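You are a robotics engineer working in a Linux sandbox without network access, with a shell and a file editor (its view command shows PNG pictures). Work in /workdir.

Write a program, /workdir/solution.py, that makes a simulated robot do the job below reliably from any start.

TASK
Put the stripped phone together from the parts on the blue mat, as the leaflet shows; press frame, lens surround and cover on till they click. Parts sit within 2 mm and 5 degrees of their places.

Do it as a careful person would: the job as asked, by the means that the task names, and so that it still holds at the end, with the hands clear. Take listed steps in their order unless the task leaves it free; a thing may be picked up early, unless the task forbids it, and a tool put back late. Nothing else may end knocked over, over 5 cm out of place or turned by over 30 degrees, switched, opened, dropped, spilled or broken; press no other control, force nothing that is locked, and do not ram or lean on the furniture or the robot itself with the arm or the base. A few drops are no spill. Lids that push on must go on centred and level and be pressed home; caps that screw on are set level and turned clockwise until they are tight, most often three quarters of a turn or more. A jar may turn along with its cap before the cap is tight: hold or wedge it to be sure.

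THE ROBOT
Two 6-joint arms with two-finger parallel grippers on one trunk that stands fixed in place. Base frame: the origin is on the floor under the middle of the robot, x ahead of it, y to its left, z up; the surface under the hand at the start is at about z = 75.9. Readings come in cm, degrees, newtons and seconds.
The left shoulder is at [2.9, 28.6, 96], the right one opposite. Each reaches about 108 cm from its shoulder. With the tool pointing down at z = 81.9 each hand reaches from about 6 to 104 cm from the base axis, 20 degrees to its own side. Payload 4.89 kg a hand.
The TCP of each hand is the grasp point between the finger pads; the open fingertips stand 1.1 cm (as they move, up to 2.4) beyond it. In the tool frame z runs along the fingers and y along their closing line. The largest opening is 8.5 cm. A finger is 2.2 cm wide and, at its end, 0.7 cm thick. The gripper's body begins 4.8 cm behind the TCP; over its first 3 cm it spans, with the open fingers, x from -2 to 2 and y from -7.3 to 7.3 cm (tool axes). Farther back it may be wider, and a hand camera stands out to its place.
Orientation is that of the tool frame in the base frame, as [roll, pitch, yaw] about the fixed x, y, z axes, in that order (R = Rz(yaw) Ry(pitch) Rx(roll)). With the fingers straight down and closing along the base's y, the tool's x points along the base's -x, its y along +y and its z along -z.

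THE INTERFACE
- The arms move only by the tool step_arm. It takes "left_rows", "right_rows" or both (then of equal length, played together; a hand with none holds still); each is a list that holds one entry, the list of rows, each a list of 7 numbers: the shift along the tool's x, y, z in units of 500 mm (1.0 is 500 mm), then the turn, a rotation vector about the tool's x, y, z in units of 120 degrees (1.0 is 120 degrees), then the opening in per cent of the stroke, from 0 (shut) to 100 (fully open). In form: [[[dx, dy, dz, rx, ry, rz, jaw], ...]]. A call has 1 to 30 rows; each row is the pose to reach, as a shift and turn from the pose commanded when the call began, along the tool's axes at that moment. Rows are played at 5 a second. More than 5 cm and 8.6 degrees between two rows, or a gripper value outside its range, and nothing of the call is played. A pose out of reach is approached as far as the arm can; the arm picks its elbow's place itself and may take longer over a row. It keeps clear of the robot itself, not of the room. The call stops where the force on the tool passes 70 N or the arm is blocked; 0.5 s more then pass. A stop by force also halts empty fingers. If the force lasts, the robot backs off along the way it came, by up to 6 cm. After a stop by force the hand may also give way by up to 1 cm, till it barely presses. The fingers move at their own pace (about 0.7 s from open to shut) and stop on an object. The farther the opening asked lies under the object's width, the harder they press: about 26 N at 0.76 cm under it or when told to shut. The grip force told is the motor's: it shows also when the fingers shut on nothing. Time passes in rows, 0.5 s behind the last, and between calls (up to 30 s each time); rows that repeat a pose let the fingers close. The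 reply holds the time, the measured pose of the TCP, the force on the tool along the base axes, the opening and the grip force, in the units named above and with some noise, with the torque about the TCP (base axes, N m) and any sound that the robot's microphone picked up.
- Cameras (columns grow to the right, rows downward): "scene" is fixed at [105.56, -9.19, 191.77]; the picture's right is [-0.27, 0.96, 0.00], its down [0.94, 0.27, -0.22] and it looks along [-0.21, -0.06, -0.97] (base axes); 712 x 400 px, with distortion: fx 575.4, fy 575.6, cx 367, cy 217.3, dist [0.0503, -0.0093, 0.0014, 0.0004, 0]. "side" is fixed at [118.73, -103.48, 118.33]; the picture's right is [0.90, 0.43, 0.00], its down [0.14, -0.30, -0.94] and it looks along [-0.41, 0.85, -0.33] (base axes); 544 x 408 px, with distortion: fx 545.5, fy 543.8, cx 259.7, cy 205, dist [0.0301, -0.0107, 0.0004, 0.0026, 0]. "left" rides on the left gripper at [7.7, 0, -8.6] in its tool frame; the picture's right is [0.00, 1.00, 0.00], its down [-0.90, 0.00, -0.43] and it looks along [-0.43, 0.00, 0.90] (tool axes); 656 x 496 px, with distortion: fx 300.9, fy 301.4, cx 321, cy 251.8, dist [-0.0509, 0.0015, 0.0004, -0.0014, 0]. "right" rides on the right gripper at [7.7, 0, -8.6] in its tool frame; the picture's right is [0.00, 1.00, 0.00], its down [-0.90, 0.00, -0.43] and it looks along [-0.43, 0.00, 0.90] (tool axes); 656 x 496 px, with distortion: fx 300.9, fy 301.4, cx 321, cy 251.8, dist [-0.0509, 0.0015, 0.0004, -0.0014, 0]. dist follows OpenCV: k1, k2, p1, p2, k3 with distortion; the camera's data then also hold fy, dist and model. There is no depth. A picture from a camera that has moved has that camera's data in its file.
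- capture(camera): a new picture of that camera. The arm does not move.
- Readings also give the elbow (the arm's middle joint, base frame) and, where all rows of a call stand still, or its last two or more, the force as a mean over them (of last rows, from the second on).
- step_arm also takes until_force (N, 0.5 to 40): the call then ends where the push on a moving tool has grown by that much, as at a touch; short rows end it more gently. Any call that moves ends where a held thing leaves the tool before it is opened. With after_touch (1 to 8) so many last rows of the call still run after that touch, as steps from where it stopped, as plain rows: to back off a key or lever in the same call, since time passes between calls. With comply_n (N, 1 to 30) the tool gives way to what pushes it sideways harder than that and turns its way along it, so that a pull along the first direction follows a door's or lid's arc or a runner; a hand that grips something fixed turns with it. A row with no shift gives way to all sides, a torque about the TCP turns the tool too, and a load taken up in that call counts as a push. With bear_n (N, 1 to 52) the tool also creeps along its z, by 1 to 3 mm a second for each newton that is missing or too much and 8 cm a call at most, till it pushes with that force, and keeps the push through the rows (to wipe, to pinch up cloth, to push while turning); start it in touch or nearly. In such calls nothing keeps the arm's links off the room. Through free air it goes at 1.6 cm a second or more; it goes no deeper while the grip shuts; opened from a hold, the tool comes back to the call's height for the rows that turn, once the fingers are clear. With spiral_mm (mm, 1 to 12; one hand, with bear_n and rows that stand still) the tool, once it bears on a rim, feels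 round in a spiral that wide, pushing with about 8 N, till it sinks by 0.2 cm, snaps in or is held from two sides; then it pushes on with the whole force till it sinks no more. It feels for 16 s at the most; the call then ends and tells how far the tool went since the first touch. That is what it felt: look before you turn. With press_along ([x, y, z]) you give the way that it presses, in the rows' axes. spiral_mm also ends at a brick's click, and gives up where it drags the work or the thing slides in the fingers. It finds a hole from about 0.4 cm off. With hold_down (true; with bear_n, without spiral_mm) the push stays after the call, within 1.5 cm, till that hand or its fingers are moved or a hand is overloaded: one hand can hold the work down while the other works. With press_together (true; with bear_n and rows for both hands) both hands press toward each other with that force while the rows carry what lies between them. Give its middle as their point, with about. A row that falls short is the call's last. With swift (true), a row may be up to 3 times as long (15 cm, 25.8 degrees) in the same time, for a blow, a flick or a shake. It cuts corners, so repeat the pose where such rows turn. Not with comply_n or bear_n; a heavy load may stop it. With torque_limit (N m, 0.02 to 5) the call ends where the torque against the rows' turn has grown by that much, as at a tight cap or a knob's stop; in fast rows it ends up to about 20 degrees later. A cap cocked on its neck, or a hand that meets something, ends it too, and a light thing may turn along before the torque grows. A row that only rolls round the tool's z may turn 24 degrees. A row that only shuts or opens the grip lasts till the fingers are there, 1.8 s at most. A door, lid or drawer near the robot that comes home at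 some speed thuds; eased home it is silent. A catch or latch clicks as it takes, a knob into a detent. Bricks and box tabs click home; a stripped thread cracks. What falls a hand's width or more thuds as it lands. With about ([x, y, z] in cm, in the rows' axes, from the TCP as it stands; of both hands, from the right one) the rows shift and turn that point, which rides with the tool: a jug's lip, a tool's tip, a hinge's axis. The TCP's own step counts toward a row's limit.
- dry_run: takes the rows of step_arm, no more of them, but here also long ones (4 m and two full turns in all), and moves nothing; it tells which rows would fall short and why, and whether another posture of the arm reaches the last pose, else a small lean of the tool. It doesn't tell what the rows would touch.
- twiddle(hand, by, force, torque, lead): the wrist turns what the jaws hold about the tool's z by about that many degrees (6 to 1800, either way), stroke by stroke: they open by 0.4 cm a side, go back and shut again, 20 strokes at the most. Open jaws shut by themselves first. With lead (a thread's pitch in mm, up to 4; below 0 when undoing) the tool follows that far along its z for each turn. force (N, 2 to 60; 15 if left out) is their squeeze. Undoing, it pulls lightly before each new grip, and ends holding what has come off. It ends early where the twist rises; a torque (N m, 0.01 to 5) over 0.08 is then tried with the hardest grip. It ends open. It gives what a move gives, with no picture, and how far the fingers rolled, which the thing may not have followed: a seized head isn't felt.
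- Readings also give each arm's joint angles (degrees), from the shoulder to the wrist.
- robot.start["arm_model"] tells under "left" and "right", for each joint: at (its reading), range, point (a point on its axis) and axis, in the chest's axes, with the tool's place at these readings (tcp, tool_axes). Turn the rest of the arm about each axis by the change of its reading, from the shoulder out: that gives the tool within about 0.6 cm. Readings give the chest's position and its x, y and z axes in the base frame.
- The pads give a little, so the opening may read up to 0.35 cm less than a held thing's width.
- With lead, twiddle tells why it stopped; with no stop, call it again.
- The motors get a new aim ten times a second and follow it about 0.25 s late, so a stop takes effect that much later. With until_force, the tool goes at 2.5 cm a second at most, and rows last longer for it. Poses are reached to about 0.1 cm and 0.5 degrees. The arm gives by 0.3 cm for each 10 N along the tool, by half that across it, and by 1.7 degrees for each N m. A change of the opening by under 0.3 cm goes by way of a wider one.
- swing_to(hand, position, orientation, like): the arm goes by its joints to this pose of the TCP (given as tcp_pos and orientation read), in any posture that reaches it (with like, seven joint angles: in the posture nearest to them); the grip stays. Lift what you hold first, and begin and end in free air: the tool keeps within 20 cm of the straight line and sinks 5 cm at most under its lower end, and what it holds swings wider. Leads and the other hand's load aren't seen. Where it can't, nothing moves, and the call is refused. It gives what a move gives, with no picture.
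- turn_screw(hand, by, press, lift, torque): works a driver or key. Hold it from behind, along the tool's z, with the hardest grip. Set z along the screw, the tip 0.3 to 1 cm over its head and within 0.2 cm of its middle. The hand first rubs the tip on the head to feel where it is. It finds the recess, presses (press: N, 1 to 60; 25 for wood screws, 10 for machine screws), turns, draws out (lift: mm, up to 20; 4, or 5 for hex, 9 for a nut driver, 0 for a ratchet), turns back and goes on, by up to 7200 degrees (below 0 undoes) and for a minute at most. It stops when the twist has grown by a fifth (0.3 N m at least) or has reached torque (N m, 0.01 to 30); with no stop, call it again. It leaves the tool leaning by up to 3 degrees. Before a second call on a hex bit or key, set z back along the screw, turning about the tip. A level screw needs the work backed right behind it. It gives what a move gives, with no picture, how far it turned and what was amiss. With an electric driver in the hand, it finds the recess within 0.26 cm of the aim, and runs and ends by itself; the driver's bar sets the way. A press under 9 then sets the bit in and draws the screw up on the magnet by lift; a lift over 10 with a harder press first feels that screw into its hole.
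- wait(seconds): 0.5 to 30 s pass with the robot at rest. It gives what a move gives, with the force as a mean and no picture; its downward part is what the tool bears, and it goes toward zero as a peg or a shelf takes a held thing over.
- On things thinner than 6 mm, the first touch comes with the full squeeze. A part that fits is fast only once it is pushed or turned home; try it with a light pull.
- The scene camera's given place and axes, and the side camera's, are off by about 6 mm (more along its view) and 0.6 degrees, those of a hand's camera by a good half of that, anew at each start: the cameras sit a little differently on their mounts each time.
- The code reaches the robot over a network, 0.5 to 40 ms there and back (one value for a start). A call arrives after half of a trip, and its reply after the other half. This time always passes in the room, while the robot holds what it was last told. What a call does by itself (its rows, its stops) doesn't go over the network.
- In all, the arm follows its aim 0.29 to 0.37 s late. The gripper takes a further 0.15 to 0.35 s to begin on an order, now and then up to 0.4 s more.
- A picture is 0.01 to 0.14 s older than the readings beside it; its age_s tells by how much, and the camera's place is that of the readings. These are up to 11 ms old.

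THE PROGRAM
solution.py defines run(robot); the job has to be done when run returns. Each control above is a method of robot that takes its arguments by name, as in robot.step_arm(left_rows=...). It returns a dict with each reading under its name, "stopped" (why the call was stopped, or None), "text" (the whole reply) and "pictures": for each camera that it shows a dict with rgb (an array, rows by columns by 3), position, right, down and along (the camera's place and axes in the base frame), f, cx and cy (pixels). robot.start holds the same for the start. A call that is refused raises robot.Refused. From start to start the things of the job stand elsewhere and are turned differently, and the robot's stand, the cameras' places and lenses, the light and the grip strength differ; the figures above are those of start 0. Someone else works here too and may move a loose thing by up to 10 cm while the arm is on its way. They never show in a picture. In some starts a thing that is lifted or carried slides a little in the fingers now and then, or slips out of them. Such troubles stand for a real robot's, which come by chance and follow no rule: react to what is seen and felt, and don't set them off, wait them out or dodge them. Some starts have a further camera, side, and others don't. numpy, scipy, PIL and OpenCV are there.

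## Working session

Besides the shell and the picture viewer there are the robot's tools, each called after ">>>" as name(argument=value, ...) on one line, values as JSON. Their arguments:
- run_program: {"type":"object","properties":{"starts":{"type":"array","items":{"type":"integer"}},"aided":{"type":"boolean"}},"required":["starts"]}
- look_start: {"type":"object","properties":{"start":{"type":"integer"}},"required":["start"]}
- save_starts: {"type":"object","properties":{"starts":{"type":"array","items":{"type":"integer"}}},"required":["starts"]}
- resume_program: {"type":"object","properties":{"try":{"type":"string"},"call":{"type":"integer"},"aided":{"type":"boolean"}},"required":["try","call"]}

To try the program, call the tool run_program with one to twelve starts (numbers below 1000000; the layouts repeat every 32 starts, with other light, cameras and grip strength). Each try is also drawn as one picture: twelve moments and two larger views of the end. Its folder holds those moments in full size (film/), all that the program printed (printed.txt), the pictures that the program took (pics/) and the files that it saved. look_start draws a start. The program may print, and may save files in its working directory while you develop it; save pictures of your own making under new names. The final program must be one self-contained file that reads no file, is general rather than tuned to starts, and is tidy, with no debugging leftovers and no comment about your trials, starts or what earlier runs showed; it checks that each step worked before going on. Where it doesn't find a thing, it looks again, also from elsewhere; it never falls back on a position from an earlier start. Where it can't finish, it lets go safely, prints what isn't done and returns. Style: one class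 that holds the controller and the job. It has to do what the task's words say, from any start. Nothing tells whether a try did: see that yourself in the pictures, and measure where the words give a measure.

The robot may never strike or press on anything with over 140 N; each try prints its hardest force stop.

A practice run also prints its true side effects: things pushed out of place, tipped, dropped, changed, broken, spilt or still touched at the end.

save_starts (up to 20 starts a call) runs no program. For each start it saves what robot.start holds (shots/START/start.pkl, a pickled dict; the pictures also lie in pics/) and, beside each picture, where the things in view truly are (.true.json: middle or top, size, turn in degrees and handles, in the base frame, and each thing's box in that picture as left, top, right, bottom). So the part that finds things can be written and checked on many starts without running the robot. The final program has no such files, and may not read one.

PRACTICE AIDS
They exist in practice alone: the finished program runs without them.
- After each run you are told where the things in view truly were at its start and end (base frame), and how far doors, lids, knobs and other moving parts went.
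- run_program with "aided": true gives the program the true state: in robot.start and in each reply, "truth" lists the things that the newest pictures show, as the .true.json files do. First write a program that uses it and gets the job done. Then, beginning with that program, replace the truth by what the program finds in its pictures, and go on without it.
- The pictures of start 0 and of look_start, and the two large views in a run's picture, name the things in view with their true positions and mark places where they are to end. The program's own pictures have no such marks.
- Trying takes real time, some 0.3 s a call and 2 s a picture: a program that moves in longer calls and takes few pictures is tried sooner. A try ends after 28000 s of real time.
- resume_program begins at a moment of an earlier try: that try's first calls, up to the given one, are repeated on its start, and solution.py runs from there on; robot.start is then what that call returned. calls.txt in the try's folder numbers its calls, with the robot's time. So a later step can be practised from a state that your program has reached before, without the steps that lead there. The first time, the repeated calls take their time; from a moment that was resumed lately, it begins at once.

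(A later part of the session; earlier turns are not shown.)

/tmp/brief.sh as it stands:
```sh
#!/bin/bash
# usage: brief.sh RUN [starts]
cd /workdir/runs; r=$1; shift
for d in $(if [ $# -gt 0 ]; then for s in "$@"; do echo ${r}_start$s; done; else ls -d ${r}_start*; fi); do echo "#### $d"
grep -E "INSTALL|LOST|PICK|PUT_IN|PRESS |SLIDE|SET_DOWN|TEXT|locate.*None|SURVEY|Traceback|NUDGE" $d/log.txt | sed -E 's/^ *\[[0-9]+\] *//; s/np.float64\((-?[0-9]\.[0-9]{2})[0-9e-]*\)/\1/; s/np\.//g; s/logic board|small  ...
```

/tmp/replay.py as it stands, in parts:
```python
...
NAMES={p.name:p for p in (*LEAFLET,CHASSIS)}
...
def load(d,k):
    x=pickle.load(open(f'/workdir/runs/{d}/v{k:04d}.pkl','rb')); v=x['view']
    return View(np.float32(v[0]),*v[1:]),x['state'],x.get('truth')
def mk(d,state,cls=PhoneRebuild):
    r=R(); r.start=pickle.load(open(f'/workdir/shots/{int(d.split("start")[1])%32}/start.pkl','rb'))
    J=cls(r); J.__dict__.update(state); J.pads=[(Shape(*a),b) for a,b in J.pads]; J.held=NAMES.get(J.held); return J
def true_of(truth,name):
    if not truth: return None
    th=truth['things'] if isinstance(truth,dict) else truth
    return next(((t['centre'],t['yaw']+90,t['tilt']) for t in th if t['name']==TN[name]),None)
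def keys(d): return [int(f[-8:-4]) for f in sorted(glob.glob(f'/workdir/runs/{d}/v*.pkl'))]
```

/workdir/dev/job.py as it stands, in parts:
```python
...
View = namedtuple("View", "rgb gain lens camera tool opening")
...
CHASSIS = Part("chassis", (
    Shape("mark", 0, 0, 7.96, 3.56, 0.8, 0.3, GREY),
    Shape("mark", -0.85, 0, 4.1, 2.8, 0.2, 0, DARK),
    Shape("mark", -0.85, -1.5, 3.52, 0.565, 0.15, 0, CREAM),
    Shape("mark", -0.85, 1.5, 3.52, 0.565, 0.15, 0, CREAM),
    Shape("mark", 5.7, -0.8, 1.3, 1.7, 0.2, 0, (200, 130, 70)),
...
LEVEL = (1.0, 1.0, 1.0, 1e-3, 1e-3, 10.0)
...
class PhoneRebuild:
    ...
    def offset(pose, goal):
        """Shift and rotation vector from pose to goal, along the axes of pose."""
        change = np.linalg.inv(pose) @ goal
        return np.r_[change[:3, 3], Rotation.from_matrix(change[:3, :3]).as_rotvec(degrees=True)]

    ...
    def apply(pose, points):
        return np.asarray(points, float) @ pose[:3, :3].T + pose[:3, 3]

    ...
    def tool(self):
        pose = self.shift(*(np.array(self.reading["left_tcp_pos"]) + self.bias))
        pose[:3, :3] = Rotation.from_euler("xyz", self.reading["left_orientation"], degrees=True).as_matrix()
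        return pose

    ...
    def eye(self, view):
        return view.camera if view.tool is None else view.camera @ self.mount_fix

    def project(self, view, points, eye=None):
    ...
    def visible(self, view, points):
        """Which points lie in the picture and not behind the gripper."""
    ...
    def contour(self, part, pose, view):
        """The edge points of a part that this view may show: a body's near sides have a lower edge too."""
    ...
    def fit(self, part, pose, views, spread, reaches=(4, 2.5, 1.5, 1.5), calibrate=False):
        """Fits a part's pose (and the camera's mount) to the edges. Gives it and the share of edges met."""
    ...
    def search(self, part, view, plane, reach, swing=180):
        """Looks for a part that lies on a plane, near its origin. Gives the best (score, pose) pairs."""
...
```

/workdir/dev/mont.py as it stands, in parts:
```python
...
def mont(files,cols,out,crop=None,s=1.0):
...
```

```bash
/tmp/brief.sh 019
```

```text
#### 019_start0
survey |37: P I -0.02 |118: P i D P I -0.02 |224: P i D P I -0.03 |331: P I -0.05 |389: P I -0.03 |447: P i D p-FAIL notfound survey P i D P I -0.01 |666: P I 0.14! S -0.03 |740: P <the held thing left > LOST(0.031,0.539) i P snap I -0.02 |828: P snap I -0.03 |892: P I snap -0.02 

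#### 019_start10
survey |40: P i D P I 0.01 |181: P i D P I 0.01 |287: P i D P I -0.00 |401: P i D P I -0.01 |523: P i D P I 0.00 |632: P i D P I 0.01 |752: P I 0.00 |800: P snap I 0.01 |863: P i D P I snap 0.00 |961: P I snap 0.00 

#### 019_start13
survey |45: P I -0.03 |118: P I -0.02 |172: P I -0.00 |233: P I -0.02 |287: P I -0.02 |339: P I 0.01 |404: P I -0.02 |456: P I snap -0.03 |522: P I snap 0.01 |595: P I snap 0.00 

#### 019_start14
survey |38: P i D P I 0.00 |169: P i D TEXT stopped in row 4 (left hand): the held thing left the tool; the commanded pose is now the measured one stopped in row 4 (left hand): the held thing left the tool; the commanded pose is now the measured one LOST(6.253,-4.002) p-FAIL P I -0.01 |306: notfound survey notfound S -0.08 |396: P i D P I -0.03 |502: P I -0.01 |559: P i D P I 0.01 |672: P I -0.00 0.01 -0.00 -0.07 -0.01 0.02 0.01 0.01 |795: P snap I -0.00 |845: P I snap 0.01 |897: P I snap -0.00 

#### 019_start19
survey |40: P I 0.00 |121: P i D TEXT stopped in row 3 (left hand): the held thing left the tool; the commanded pose is now the measured one stopped in row 3 (left hand): the held thing left the tool; the commanded pose is now the measured one p-FAIL p-FAIL p-FAIL survey TEXT stopped in row 4 (left hand): the held thing left the tool; the commanded pose is now the measured one stopped in row 4 (left hand): the held thing left the tool; the commanded pose is now the measured one LOST(6.158,-4.339) p-FAIL P TEXT stopped in row 4 (left hand): the held thing left the tool; the commanded pose is now the measured one stopped in row 4 (left hand): the held thing left the tool; the commanded pose is now the measured one LOST(5.826,-3.019) i p-FAIL p-FAIL survey p-FAIL p-FAIL p-FAIL survey p-FAIL 

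#### 019_start2
survey |42: P i D P I 0.01 |195: P i D P I 0.00 |294: notfound survey notfound S -0.08 |392: P i D P I -0.01 |502: P i D P I 0.00 |611: P i D P I -0.00 |720: TEXT stopped in row 4 (left hand): the held thing left the tool; the commanded pose is now the measured one stopped in row 4 (left hand): the held thing left the tool; the commanded pose is now the measured one LOST(-2.443,-12.511) p-FAIL P I 0.00 |800: P I snap -0.04 |871: P i D P I snap 0.07 |967: P I snap, pop snap -0.00 

#### 019_start25
survey |49: P i D P I -0.01 |181: P i D p-FAIL TEXT stopped in row 4 (left hand): the arm was blocked (forearm on something outside); the commanded pose is now the measured one the left forearm leant on something, up to 75 N | hardest press of base, trunk or arm so far: 75 N | stops so far: 1 | stopped in row 4 (left hand): the arm was blocked (forearm on something outside); the commanded pose is now the measured one p-FAIL TEXT stopped in row 2 (left hand): the arm was blocked (forearm on something outside); the commanded pose is now the measured one the left forearm leant on something, up to 36 N | hardest press of base, trunk or arm so far: 75 N | stops so far: 2 | stopped in row 2 (left hand): the arm was blocked (forearm on something outside); the commanded pose is now the measured one <reach> TEXT None hardest press of base, trunk or arm so far: 75 N | stops so far: 2 TEXT None hardest press of base, trunk or arm so far: 75 N | stops so far: 2 TEXT None hardest press of base, trunk or arm so far: 75 N | stops so far: 2 TEXT None hardest press of base, trunk or arm so far: 75 N | stops so far: 2 TEXT None hardest press of base, trunk or arm so far: 75 N | stops so far: 2 TEXT 

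#### 019_start3
survey |38: P I 0.01 |117: P i D P I 0.01 |220: P i D notfound survey notfound S -0.09! S -0.09! p-FAIL p-FAIL p-FAIL survey notfound survey notfound p-FAIL p-FAIL p-FAIL survey notfound survey notfound p-FAIL p-FAIL p-FAIL survey 

#### 019_start7
survey |43: P I 0.01 |119: P i D P I 0.00 |230: P I 0.02 |298: P I 0.15! S 0.00 |369: P I 0.00 |424: P I 0.00 |481: P I 0.01 |540: P snap I -0.02 |594: P I snap 0.03 |651: P I snap 0.01 

#### 019_start9
survey |46: P I -0.01 |124: P i D P I -0.00 |231: P i D P I 0.01 |336: P I -0.03 |406: P I 0.00 |457: P i D P I 0.00 |572: P I 0.17! S -0.00 |652: P snap I -0.02 |711: P snap pop I snap -0.01 |767: P snap I -0.01 
```

```bash
cd /workdir/runs; grep -n -E "INSTALL|locate|refine|search|SURVEY" 019_start2/log.txt | sed -n '/INSTALL large/,/INSTALL socket/p' | cut -c1-200 | head -60; cat /workdir/dev/mont.py
```

```text
203:[161] === INSTALL large camera t 294.9
206:[166]  search large camera 0.25@[  8.9 -21.2  -1.6   0. ]
207:[166]  search large camera 0.23@[  8.6 -20.8  -0.8   0. ] 0.13@[  8.6 -25.1  -0.8   0. ]
208:[166]  search large camera 0.21@[  8.4 -20.4  -0.2   0. ] 0.13@[  8.4 -24.6  -0.2   0. ]
209:[166]  search large camera 0.20@[  8.3 -20.1   0.4   0. ] 0.12@[  8.3 -24.2   0.4   0. ]
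212:[170]  refine 0.17 [  8.688 -20.918  -1.17    0.     -0.     -1.332]
215:[170]  refine 0.27 [  8.599 -20.744  -0.82    0.     -0.     -0.512]
218:[170]  refine 0.27 [  8.599 -20.744  -0.82    0.     -0.     -0.513]
221:[170]  refine 0.27 [  8.599 -20.744  -0.82    0.     -0.     -0.512]
224:[170]  refine 0.27 [  8.599 -20.744  -0.82    0.     -0.     -0.517]
227:[170]  refine 0.27 [  8.599 -20.744  -0.82    0.     -0.     -0.498]
230:[170]  refine 0.27 [  8.599 -20.744  -0.82    0.     -0.     -0.508]
233:[170]  refine 0.27 [  8.599 -20.744  -0.82    0.     -0.     -0.514]
234:[170] locate large camera -> None None
235:[177]  search inner frame 0.62@[ 0.  12.8 -0.8 -0. ] 0.35@[ 1.7 24.  -0.8 -0. ] 0.27@[   3.9   12.8   -0.8 -180. ]
236:[177]  search inner frame 0.67@[ 0.  12.9 -0.8 -0. ] 0.29@[ 0.3  0.  -0.8 -0. ] 0.27@[   3.9   12.6   -0.8 -176. ]
237:[177]  search inner frame 0.29@[  -8.1  -25.4   -0.8 -180. ] 0.25@[ -3.6 -25.4  -0.8  -0. ] 0.24@[  7.8 -20.9  -0.8  88. ]
238:[177]  search cover 0.72@[ 2.  24.3 -0.8 -0. ] 0.37@[ 0.3 12.8 -0.8 -0. ] 0.37@[  -3.6   24.3   -0.8 -180. ]
239:[177]  search cover 0.47@[ 0.3 13.2 -0.8 -0. ] 0.37@[-3.6 13.2 -0.8 -0. ] 0.31@[   1.1  -12.    -0.8 -180. ]
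240:[177]  search cover 0.32@[  -3.6  -25.7   -0.8 -180. ] 0.31@[  8.1 -21.2  -0.8 -92. ] 0.28@[   4.5  -25.7   -0.8 -180. ]
241:[177]  search battery 0.22@[-0.5 12.1 -0.8 -0. ] 0.20@[-8.8 25.1 -0.8 90. ] 0.20@[-3.4 25.1 -0.8 90. ]
242:[177]  search battery 0.68@[ -2.3 -12.5  -0.8  -0. ] 0.26@[  -0.8    0.    -0.8 -180. ] 0.26@[-2.6 12.7 -0.8 90. ]
243:[177]  search battery 0.74@[ -2.3 -12.6  -0.8  -0. ] 0.26@[ -8.6 -32.1  -0.8 175. ] 0.23@[ -5.5 -12.6  -0.8   5. ]
244:[177]  search socket board 0.28@[-6.5  2.2 -0.8 90. ] 0.24@[   5.1   11.8   -0.8 -180. ] 0.24@[  4.9  15.   -0.8 175. ]
245:[177]  search socket board 0.31@[-6.4  2.5 -0.8 90. ] 0.27@[-3.3  2.2 -0.8 90. ] 0.25@[ 6.3 15.  -0.8 90. ]
246:[177]  search socket board 0.40@[  2.7 -20.8  -0.8  -0. ] 0.25@[ -6.3  -2.1  -0.8 -90. ] 0.23@[  2.2  -2.1  -0.8 -90. ]
247:[177]  search lens surround 0.28@[ 6.1  2.  -0.8 -5. ] 0.28@[  6.   14.8  -0.8 175. ] 0.20@[   7.4   26.2   -0.8 -180. ]
248:[177]  search lens surround 0.53@[ 6.1  2.  -0.8 -0. ] 0.25@[   6.    15.    -0.8 -180. ] 0.22@[  0.1 -13.6  -0.8  90. ]
249:[177]  search lens surround 0.59@[ -4.3 -20.7  -0.8  -0. ] 0.23@[ -4.7 -10.8  -0.8  -0. ] 0.22@[  0.1 -11.5  -0.8 -90. ]
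250:[177]  search loudspeaker 0.28@[-6.2  2.1 -0.8 -0. ] 0.19@[ 5.4 14.8 -0.8 -0. ] 0.19@[  7.    2.   -0.8 -90. ]
251:[177]  search loudspeaker 0.25@[  -6.7    2.1   -0.8 -180. ] 0.25@[ -3.7   1.8  -0.8 -90. ] 0.25@[-3.7 -1.8 -0.8 90. ]
252:[177]  search loudspeaker 0.66@[  2.6 -26.3  -0.8  -0. ] 0.26@[ -3.8 -20.8  -0.8  -0. ] 0.24@[ -4.3 -26.   -0.8 -90. ]
253:[177]  search large camera 0.41@[ 5.4 12.4 -0.8 -0. ] 0.40@[ 5.4 11.2 -0.8 -0. ] 0.36@[ 6.9  2.  -0.8 -0. ]
254:[177]  search large camera 0.78@[ 7.   2.  -0.8 -0. ] 0.42@[ 5.4 11.3 -0.8 -0. ] 0.42@[ 5.4 12.5 -0.8 -0. ]
255:[177]  search large camera 0.53@[  8.6 -20.8  -0.8  -0. ] 0.45@[-5.9 -2.5 -0.8 -0. ] 0.32@[ 6.6 -3.9 -0.8 -0. ]
256:[177]  search vibration motor 0.32@[13.   7.1 -0.8 -0. ] 0.31@[-8.6  2.6 -0.8 -0. ] 0.27@[13.1 25.8 -0.8 -0. ]
257:[177]  search vibration motor 0.52@[-3.5  1.5 -0.8 -0. ] 0.43@[ 2.2  1.5 -0.8 -0. ] 0.42@[-7.2 -2.8 -0.8 -0. ]
258:[177]  search vibration motor 0.42@[-8.6 -2.6 -0.8 -0. ] 0.35@[-7.1 -2.5 -0.8 -0. ] 0.34@[ -4.3 -26.3  -0.8  -0. ]
259:[177] SURVEY  -> None
260:[179]  search large camera 0.26@[  8.9 -21.2  -1.6   0. ] 0.12@[  8.6 -25.3  -1.6  24. ] 0.12@[ 12.6 -16.5  -1.6   0. ]
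261:[179]  search large camera 0.23@[  8.6 -20.8  -0.8   0. ] 0.13@[  8.6 -25.1  -0.8   0. ]
262:[179]  search large camera 0.21@[  8.5 -20.4  -0.2   0. ] 0.13@[  8.4 -24.6  -0.2   0. ]
263:[179]  search large camera 0.20@[  8.3 -20.1   0.4   0. ] 0.12@[  8.3 -24.2   0.4   0. ]
266:[183]  refine 0.21 [  8.605 -20.858  -0.82    0.     -0.     -0.646]
269:[183]  refine 0.28 [  8.604 -20.747  -0.82    0.     -0.     -0.222]
272:[183]  refine 0.28 [  8.604 -20.747  -0.82    0.     -0.     -0.222]
275:[183]  refine 0.28 [  8.604 -20.747  -0.82    0.     -0.     -0.222]
278:[183]  refine 0.28 [  8.604 -20.747  -0.82    0.     -0.     -0.221]
281:[183]  refine 0.28 [  8.604 -20.747  -0.82    0.     -0.     -0.217]
284:[183]  refine 0.28 [  8.604 -20.747  -0.82    0.     -0.     -0.215]
287:[183]  refine 0.28 [  8.604 -20.747  -0.82    0.     -0.     -0.221]
288:[183] locate large camera -> None None
289:[186]  search large camera 0.75@[ 6.6  2.5 -1.6 -0.2] 0.32@[ 8.9 -1.2 -1.6 -0.2] 0.31@[ 8.9  1.8 -1.6 -0.2]
290:[186]  search large camera 0.79@[ 6.6  2.2 -0.8 -0.2] 0.31@[ 8.7 -1.2 -0.8  7.8] 0.31@[ 8.7  1.5 -0.8 -0.2]
291:[186]  search large camera 0.76@[ 6.6  2.  -0.2 -0.2] 0.30@[ 8.7  1.3 -0.2 -0.2] 0.29@[ 8.7 -1.2 -0.2 -0.2]
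292:[186]  search large camera 0.68@[ 6.6  1.9  0.4 -0.2] 0.28@[ 8.6  1.1  0.4 -0.2] 0.28@[ 8.5 -1.4  0.4 -0.2]
295:[190]  refine 0.64 [ 6.661  2.089 -0.374  0.    -0.    -0.271]
298:[190]  refine 0.67 [ 6.65   2.075 -0.338  0.    -0.    -0.407]
301:[190]  refine 0.32 [ 6.679  2.431 -1.62   0.    -0.    -0.471]
304:[190]  refine 0.72 [ 6.622  2.031 -0.202  0.    -0.     0.208]
import sys,cv2,glob,numpy as np
def mont(files,cols,out,crop=None,s=1.0):
    ims=[]
    for f in files:
        im=cv2.imread(f) if isinstance(f,str) else f
        if crop: im=im[crop[1]:crop[3],crop[0]:crop[2]]
        if s!=1: im=cv2.resize(im,None,fx=s,fy=s,interpolation=cv2.INTER_CUBIC if s>1 else cv2.INTER_AREA)
        im=im.copy()
        if isinstance(f,str): cv2.putText(im,f.split('/')[-1][:-4],(4,14),0,0.5,(0,255,255),1)
        ims.append(im)
    H=max(i.shape[0] for i in ims); W=max(i.shape[1] for i in ims)
    ims=[cv2.copyMakeBorder(i,0,H-i.shape[0],0,W-i.shape[1],0) for i in ims]
    while len(ims)%cols: ims.append(np.zeros_like(ims[0]))
    cv2.imwrite(out,np.vstack([np.hstack(ims[i:i+cols]) for i in range(0,len(ims),cols)]))
```

```bash
cat > /tmp/gal.py <<'EOF'
from replay import *
import cv2
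from mont import mont
name=sys.argv[1]; part=NAMES[name]; ims=[]
for d in sys.argv[2:]:
    for k in keys(d):
        x=pickle.load(open(f'/workdir/runs/{d}/v{k:04d}.pkl','rb')); st=x['state']
        if st['mat'] is None or name not in st['poses'] or name in st['done'] or st['held']==name: continue
        t=true_of(x['truth'],name)
        if t is None: continue
        v=View(np.float32(x['view'][0]),*x['view'][1:]); J=mk(d,st)
        c=np.array(t[0],float)
        dist=np.linalg.norm(J.eye(v)[:3,3]-c)
        if dist>24 or not J.visible(v,c[None])[0]: continue
        if np.linalg.norm((v.tool[:3,3]-c)[:2])>9: continue
        p=J.project(v,c[None])[0]; r=int(300/dist*1.6*max(1,part.shapes[0].half_x/0.75))
        im=cv2.getRectSubPix(v.rgb.astype(np.uint8),(2*r,2*r),tuple(map(float,p)))[...,::-1]
        im=cv2.resize(im,(110,110),interpolation=cv2.INTER_CUBIC); cv2.putText(im,f'{d[9:]}:{k}',(1,10),0,0.35,(0,255,255),1); ims.append(im)
print(len(ims))
ims=ims[::max(1,len(ims)//96+ (len(ims)%96>0))] if len(ims)>96 else ims
mont(ims,12,'/tmp/gal.png')
EOF
cd /tmp; python3 gal.py 'large camera' $(cd /workdir/runs; ls -d 019_*)
```

```text
140
```

View /tmp/gal.png

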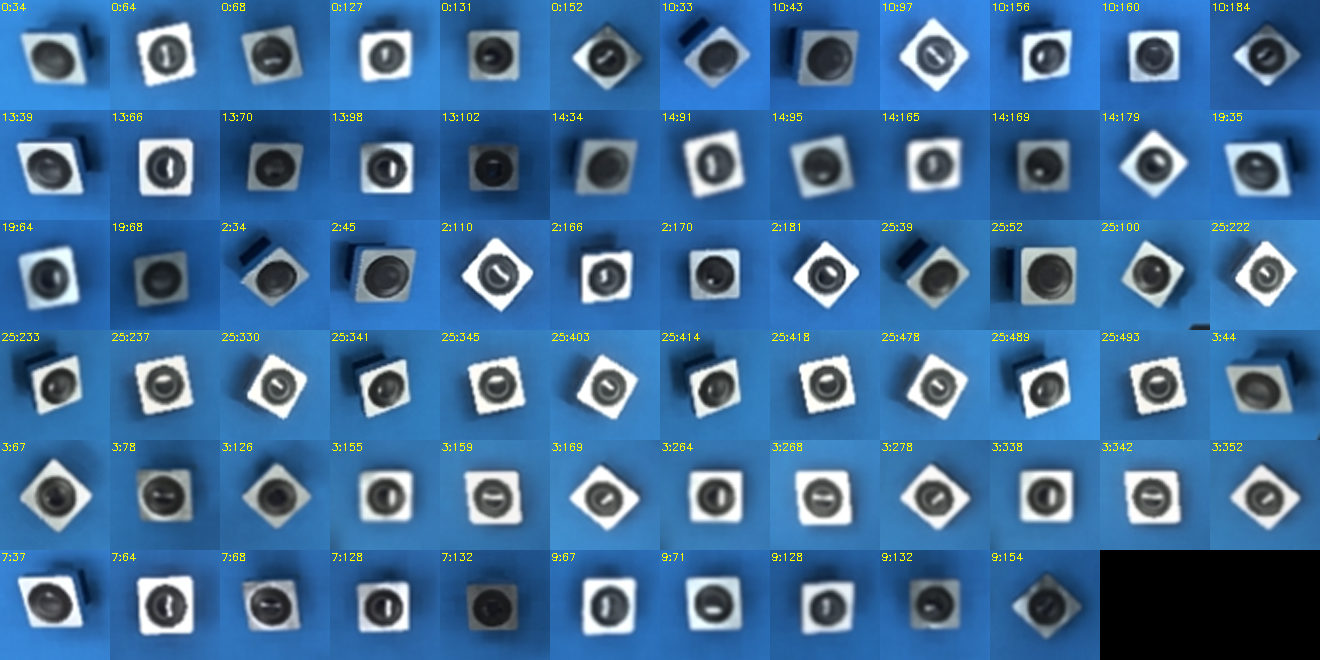

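```bash
cd /tmp; R=$(cd /workdir/runs; ls -d 019_*); sed -i 's/^ims=ims\[::.*/N=int(__import__("os").environ.get("N",96)); ims=[ims[i] for i in np.linspace(0,len(ims)-1,min(N,len(ims))).astype(int)]/' gal.py; i=0; for n in 'small camera' 'vibration motor' 'socket board' 'loudspeaker' 'lens surround' 'logic board'; do N=24 python3 gal.py "$n" $R; cp gal.png gal$i.png; i=$((i+1)); done; python3 -c "
import cv2,numpy as np
cv2.imwrite('/tmp/gal.png',np.vstack([cv2.imread(f'/tmp/gal{i}.png') for i in range(6)]))"
```

```text
94
38
105
124
128
42
```

View /tmp/gal.png

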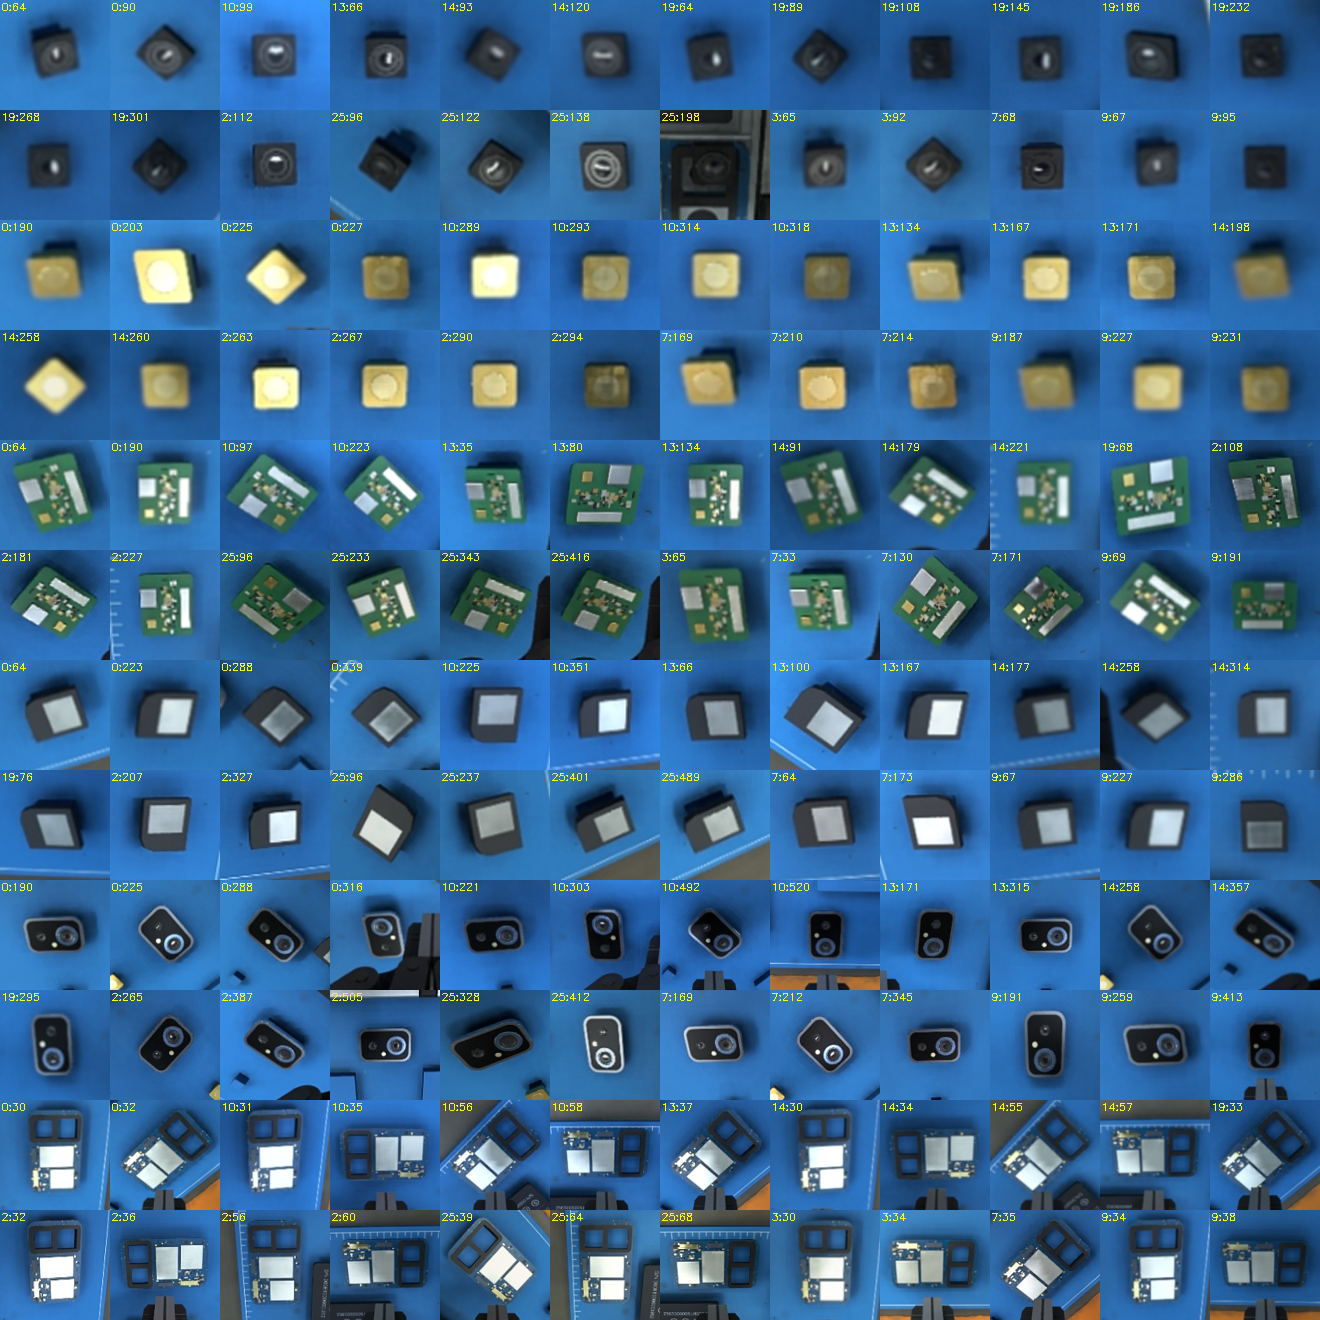

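```bash
cd /workdir/runs; sed -n '/INSTALL small/,$p' 019_start19/log.txt | grep -E "locate|refine|search small|PICK|grasp|grip|TRUTH|SET_DOWN|FREE" | cut -c1-190 | head -70; grep -E "fix|CALIB|feel" 019_start19/log.txt | head -9 | cut -c1-250
```

```text
[62]    TRUTH logic board ([78.5, 19.0, 78.3], -90.0, 0, [78.1, 78.5])
[64]  search small camera 0.55@[  8.2 -26.   -1.6  -1. ] 0.17@[  8.3 -25.3  -1.6 -10. ] 0.17@[  9.4 -30.4  -1.6  -1. ]
[64]  search small camera 0.56@[  8.3 -25.8  -0.8  -1. ] 0.18@[  9.4 -29.9  -0.8  -1. ] 0.17@[  8.3 -25.1  -0.8 -10. ]
[64]  search small camera 0.58@[  8.3 -25.5  -0.2  -1. ] 0.20@[  4.3 -29.6  -0.2  -1. ] 0.17@[  9.4 -29.6  -0.2  -1. ]
[64]  search small camera 0.59@[  8.3 -25.3   0.4  -1. ] 0.20@[  4.5 -29.3   0.4  -1. ] 0.18@[ 12.3 -30.4   0.4   8. ]
[68]  refine 0.46 [  8.355 -25.372   0.286  -0.     -0.     -0.432]
[68]  refine 0.50 [  8.267 -25.753  -0.82   -0.     -0.     -0.235]
[68]  refine 0.51 [  8.275 -25.757  -0.82   -0.     -0.      0.202]
[68]  refine 0.57 [  8.193 -25.849  -1.029  -3.144  13.326  -2.797]
[68] locate small camera -> [  8.193 -25.849  -1.029  -3.144  13.326  -2.797] [81.093 -6.949 77.098]
[68]  grasp (array([ -0.333,   0.   ,   2.306,   6.929,  -6.929, -89.806]), 1.23, 0.0)
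[74]  grip 0.54 -> 1.22 g=34.5 F=[2.3, 0.13, -0.01] tips=-1.116
[76]     TRUTH logic board ([78.5, 18.9, 78.3], -90.0, 0, [78.1, 78.5])
[76]     TRUTH small camera ([81.2, -6.9, 78.7], -93.0, 8, [78.4, 79.0])
[76] PICK small camera -> True
[76]  FREE_SPOT  -> [ 4.5   -8.    -1.62  -0.    -0.    -2.579]
[81]  grip 1.82 -> 1.86 g=0.0 F=[0.56, 0.01, 2.75] tips=-1.455
[82] SET_DOWN  -> None
[85]    TRUTH small camera ([77.5, 11.0, 76.7], -89.0, 0, [76.5, 76.9])
[87]  search small camera 0.54@[ 4.4 -8.  -1.6  6.3] 0.54@[ 6.  -4.2 -1.6 -2.7] 0.35@[  0.1 -10.2  -1.6  -2.7]
[87]  search small camera 0.55@[ 4.5 -7.7 -0.8 -2.7] 0.52@[ 6.  -4.2 -0.8 -2.7] 0.34@[ 0.2 -9.9 -0.8 -2.7]
[87]  search small camera 0.58@[ 4.5 -7.5 -0.2 -2.7] 0.44@[ 5.9 -4.2 -0.2 -2.7] 0.35@[ 0.4 -9.6 -0.2 -2.7]
[87]  search small camera 0.57@[ 4.5 -7.4  0.4 -2.7] 0.43@[ 5.9 -4.2  0.4 -2.7] 0.36@[ 0.5 -9.3  0.4 -2.7]
[91]  refine 0.62 [ 4.441 -7.863 -1.052 -6.62   7.15  -0.709]
[91]  refine 0.48 [ 4.447 -7.609 -0.345 -0.    -0.     1.425]
[91]  refine 0.78 [ 4.48  -7.938 -1.318 -0.    -0.     1.362]
[91]  refine 0.79 [ 4.481 -7.941 -1.319 -0.    -0.     1.438]
[91]  refine 0.42 [ 5.956 -4.016 -0.786 -0.    -0.    -0.602]
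[91]  refine 0.60 [ 5.942 -3.91   0.068 34.2   -3.465  0.465]
[91]  refine 0.47 [ 5.867 -4.247  0.112 -0.    -0.    -1.015]
[91]  refine 0.46 [ 5.866 -4.247  0.112 -0.    -0.    -0.957]
[91] locate small camera -> [ 4.481 -7.941 -1.319 -0.    -0.     1.438] [77.359 10.955 76.807]
[91]  grasp (array([ 0.   , -0.   ,  2.425,  0.   ,  0.   ,  0.   ]), 1.19, 0.0)
[97]  grip 0.54 -> 0.66 g=0.2 F=[-0.57, -0.09, 1.29] tips=-1.204
[98]  grip 1.26 -> 1.26 g=0.1 F=[0.02, 0.16, 0.7] tips=-1.204
[99] PICK small camera -> False
[102]    TRUTH small camera ([77.5, 10.6, 76.7], -87.0, 0, [76.5, 76.9])
[104]  search small camera 0.55@[ 6.1 -4.2 -1.6  1.4] 0.49@[ 4.5 -8.4 -1.6  1.4] 0.33@[  0.1 -10.2  -1.6  -7.6]
[104]  search small camera 0.55@[ 4.5 -8.1 -0.8  1.4] 0.48@[ 6.  -4.2 -0.8  1.4] 0.32@[ 0.3 -9.9 -0.8 -7.6]
[104]  search small camera 0.55@[ 4.5 -7.9 -0.2  1.4] 0.46@[ 5.9 -4.1 -0.2  1.4] 0.32@[ 0.4 -9.6 -0.2 -7.6]
[104]  search small camera 0.57@[ 4.5 -7.7  0.4  1.4] 0.42@[ 5.9 -4.2  0.4  1.4] 0.34@[ 0.5 -9.3  0.4  1.4]
[108]  refine 0.43 [ 4.443 -8.04  -0.35  -0.    -0.     2.257]
[108]  refine 0.54 [ 4.44  -8.163 -0.82  -0.    -0.     3.063]
[108]  refine 0.42 [ 5.974 -4.002 -0.82  -0.    -0.     1.854]
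[108]  refine 0.54 [ 4.439 -8.162 -0.82  -0.    -0.     3.13 ]
[108]  refine 0.64 [ 4.491 -8.257 -1.184 -0.    -0.     1.808]
[108]  refine 0.47 [ 5.927 -4.244  0.054 -0.    -0.    -0.064]
[108]  refine 0.46 [ 5.926 -4.244  0.057 -0.    -0.    -0.162]
[108]  refine 0.46 [ 5.929 -4.244  0.05  -0.    -0.    -0.138]
[108] locate small camera -> [ 4.491 -8.257 -1.184 -0.    -0.     1.808] [77.369 10.638 76.942]
[108]  grasp (array([ 0.6  ,  0.   ,  2.425,  0.   , -0.   ,  0.   ]), 1.19, 0.0)
[115]  grip 0.54 -> 0.61 g=0.1 F=[-0.05, -0.06, 0.03] tips=-1.152
[116]  grip 1.21 -> 1.2 g=0.0 F=[0.0, 0.07, -0.05] tips=-1.163
[117] PICK small camera -> False
[122]  search small camera 0.50@[ 6.  -4.1 -1.6  1.8] 0.49@[ 4.5 -8.3 -1.6  1.8] 0.34@[  0.1 -10.1  -1.6  -7.2]
[122]  search small camera 0.55@[ 4.5 -8.1 -0.8  1.8] 0.48@[ 6.  -4.1 -0.8  1.8] 0.34@[ 0.3 -9.9 -0.8 -7.2]
[122]  search small camera 0.55@[ 4.5 -7.9 -0.2  1.8] 0.42@[ 5.9 -4.2 -0.2  1.8] 0.34@[ 0.4 -9.6 -0.2 -7.2]
[122]  search small camera 0.57@[ 4.5 -7.8  0.4  1.8] 0.38@[ 5.9 -4.2  0.4  1.8] 0.33@[ 0.5 -9.3  0.4 -7.2]
[126]  refine 0.62 [ 4.382 -8.161 -0.82  -0.    -0.     2.605]
[126]  refine 0.58 [ 4.449 -8.158 -0.82  -0.    -0.     2.606]
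[126]  refine 0.67 [ 4.494 -8.274 -1.227 -0.    -0.     3.739]
[126]  refine 0.39 [ 6.061 -3.973 -1.298 30.255 -2.575  1.379]
[126]  refine 0.67 [ 4.493 -8.274 -1.226 -0.    -0.     3.605]
[126]  refine 0.48 [ 5.906 -4.252  0.104 -0.    -0.    -1.002]
[126]  refine 0.46 [ 5.891 -4.254  0.122 -0.    -0.    -1.128]
[126]  refine 0.53 [ 5.959 -3.917  0.071 32.493 -3.62   0.73 ]
[126] locate small camera -> [ 4.494 -8.274 -1.227 -0.    -0.     3.739] [77.372 10.621 76.899]
[126]  grasp (array([-0.6  ,  0.   ,  2.425,  0.   ,  0.   , -0.   ]), 1.19, 0.0)
[132]  grip 0.54 -> 0.63 g=0.0 F=[-0.05, 0.11, 0.15] tips=-1.191
[133]  grip 1.23 -> 1.19 g=0.2 F=[0.1, -0.22, -0.01] tips=-1.202
[9]  fit chassis v9 n=2 share=0.86 [ 0.551  0.264 -0.133 -0.    -0.    -0.263] moved [ 0.376  0.19   0.039 -0.    -0.    -0.069] fix [-0.075  0.401  0.202  0.166  0.655  0.331]
[11]  fit chassis v11 n=3 share=0.75 [ 0.688  0.206 -0.162  0.     0.    -1.016] moved [ 0.137 -0.057 -0.029  0.     0.    -0.753] fix [-0.138  0.22   0.179 -0.516  0.554  1.142]
[13]  fit chassis v13 n=4 share=0.80 [ 0.598  0.273 -0.237  0.     0.    -1.498] moved [-0.091  0.065 -0.075  0.     0.    -0.482] fix [-0.021  0.393  0.3    0.155  0.353  1.6  ]
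[15]  fit chassis v15 n=5 share=0.77 [ 0.591  0.264 -0.375  0.     0.    -1.42 ] moved [-0.007 -0.009 -0.138  0.    -0.     0.078] fix [-0.01   0.329  0.42   0.166  0.322  1.474]
[17]  fit chassis v17 n=6 share=0.72 [ 0.589  0.25  -0.426  0.     0.     0.07 ] moved [-0.002 -0.014 -0.051  0.     0.     1.49 ] fix [ 0.127  0.315  0.47   0.18   0.152 -0.194]
[20]  feel(4) True x1 tips=0.026 at [-0.241  0.244] [-0.9, -0.13, 4.14] catches 0
[20] CALIBRATE  -> True
[39]  feel(2.5) False x3 tips=-0.413 at [  7.515 -12.927] [-0.1, 0.32, 0.1] catches 0
[58]  feel(2.5) True x4 tips=0.330 at [ 5.855 -0.129] [1.26, 1.03, 3.86] catches 0
```

```bash
cd /workdir/runs; for d in 019_* 018_*; do echo "$d $(grep -E 'fit chassis.*n=6' $d/log.txt | cut -c1-60 | awk '{print $6}') $(grep -E 'fit chassis.*n=6' $d/log.txt | sed 's/.*moved/moved/')  $(grep -m1 'feel(4)' $d/log.txt | awk '{print $5}')"; done
cat > /tmp/t_cal.py <<'EOF'
from replay import *
import cv2
from mont import mont
d=sys.argv[1]
K=[k for k in keys(d) if k<=19]
vs=[load(d,k) for k in K]; print(K)
J=mk(d,vs[2][1]); views=[v[0] for v in vs[2:8]]
J.mount_fix=np.eye(4)
pose=J.search(CHASSIS,vs[1][0],J.mat,5)[0][1]
for i in range(1,7):
    pose,share=J.fit(CHASSIS,pose,views[:i],LEVEL,(8,5,3,1.5),calibrate=i>1)
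    print(i,round(share,2),J.offset(np.eye(4),pose),J.offset(np.eye(4),J.mount_fix))
for i in range(4):
    pose,share=J.fit(CHASSIS,pose,views,LEVEL,(8,5,3,1.5),calibrate=True)
    print('again',round(share,2),J.offset(np.eye(4),pose),J.offset(np.eye(4),J.mount_fix))
ims=[]
for v in views:
    im=v.rgb[...,::-1].astype(np.uint8).copy()
    for q in J.project(v,J.apply(pose,J.contour(CHASSIS,pose,v)[0])): cv2.circle(im,tuple(np.rint(q*16).astype(int).tolist()),10,(0,0,255),-1,cv2.LINE_AA,4)
    ims.append(im)
mont(ims,3,'/tmp/cal.png')
EOF
cd /tmp; python3 t_cal.py 019_start19
```

```text
019_start0 share=0.97 moved [ 0.003  0.003  0.042  0.     0.    -0.324] fix [ 0.128 -0.244 -0.162 -0.047  0.125 -0.384]  tips=0.052
019_start10 share=0.98 moved [-0.002 -0.001 -0.06   0.    -0.     0.143] fix [-0.269 -0.144 -0.14  -0.1    0.221 -0.016]  tips=0.013
019_start13 share=0.98 moved [ 0.002  0.    -0.011 -0.     0.    -0.056] fix [ 0.206  0.193  0.137 -0.421  0.08   0.216]  tips=0.037
019_start14 share=0.93 moved [ 0.     0.001 -0.055  0.     0.    -0.152] fix [ 0.272 -0.019  0.399 -0.358 -0.083  0.211]  tips=0.028
019_start19 share=0.72 moved [-0.002 -0.014 -0.051  0.     0.     1.49 ] fix [ 0.127  0.315  0.47   0.18   0.152 -0.194]  tips=0.026
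019_start2 share=0.73 moved [ 0.092  0.066 -0.345 -0.     0.    -0.963] fix [ 0.263 -0.016 -0.012 -0.288  0.06   0.494]  tips=0.037
019_start25 share=0.98 moved [ 0.002 -0.001  0.331  0.    -0.    -0.088] fix [-0.363  0.161 -0.582 -0.115  0.018  0.159]  tips=0.052
019_start3 share=0.96 moved [ 0.005  0.002  0.096  0.    -0.    -0.394] fix [-0.189 -0.222  0.09  -0.336  0.224 -0.043]  tips=0.011
019_start7 share=0.82 moved [-0.06   0.052 -0.104  0.     0.     1.256] fix [0.214 0.141 0.092 0.135 0.143 1.526]  tips=0.020
019_start9 share=0.92 moved [ 0.006  0.003  0.225 -0.     0.    -0.42 ] fix [-0.263  0.231 -0.622 -0.063  0.201  0.205]  tips=0.036
018_start0 share=0.97 moved [ 0.002  0.001 -0.104  0.    -0.    -0.126] fix [ 0.13  -0.31  -0.055 -0.077  0.113 -0.402]  tips=0.003
018_start1 share=0.98 moved [ 0.001  0.002  0.101  0.    -0.    -0.256] fix [ 0.15  -0.121 -0.003 -0.228 -0.38  -0.056]  tips=0.028
018_start10 share=0.96 moved [-0.006  0.002 -0.045  0.    -0.    -0.425] fix [-0.259 -0.12  -0.234 -0.182  0.206 -0.166]  tips=0.037
018_start12 share=0.98 moved [-0.004 -0.     0.042  0.    -0.    -0.146] fix [-0.463  0.018 -0.076 -0.365  0.631  0.078]  tips=0.017
018_start13 share=0.99 moved [ 0.002  0.     0.258 -0.     0.     0.028] fix [ 0.207  0.328 -0.144 -0.409  0.057  0.293]  tips=0.021
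018_start19 share=0.94 moved [ 0.004  0.001 -0.023  0.     0.    -0.154] fix [ 0.204  0.171  0.513  0.128  0.225 -0.19 ]  tips=0.035
018_start25 share=0.99 moved [ 0.003 -0.002  0.317  0.    -0.     0.148] fix [-0.359  0.111 -0.441 -0.085  0.017 -0.023]  tips=0.026
018_start5 share=0.97 moved [-0.001  0.002  0.02   0.    -0.    -0.167] fix [-0.101  0.423  0.091 -0.363  0.355  0.298]  tips=0.028
[3, 5, 7, 9, 11, 13, 15, 17]
1 0.98 [72.45 18.72 77.93  0.    0.   -0.19] [0. 0. 0. 0. 0. 0.]
2 0.86 [72.83 18.9  77.97 -0.   -0.   -0.26] [-0.08  0.4   0.2   0.17  0.65  0.33]
3 0.75 [72.97 18.85 77.94  0.    0.   -1.02] [-0.14  0.22  0.18 -0.52  0.55  1.14]
4 0.8 [72.88 18.91 77.86  0.    0.   -1.5 ] [-0.02  0.39  0.3   0.16  0.35  1.6 ]
5 0.77 [72.87 18.9  77.73  0.    0.   -1.42] [-0.01  0.33  0.42  0.17  0.32  1.47]
6 0.72 [72.87 18.89 77.67  0.    0.    0.07] [ 0.13  0.32  0.47  0.18  0.15 -0.19]
again 0.72 [72.87 18.89 77.64  0.    0.    0.09] [ 0.13  0.3   0.51  0.17  0.15 -0.22]
again 0.72 [72.87 18.89 77.6   0.    0.    0.09] [ 0.13  0.28  0.54  0.17  0.15 -0.22]
again 0.71 [72.87 18.89 77.56  0.    0.    0.09] [ 0.13  0.26  0.57  0.17  0.15 -0.22]
again 0.72 [72.87 18.89 77.53  0.    0.    0.08] [ 0.13  0.25  0.61  0.17  0.15 -0.22]
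```

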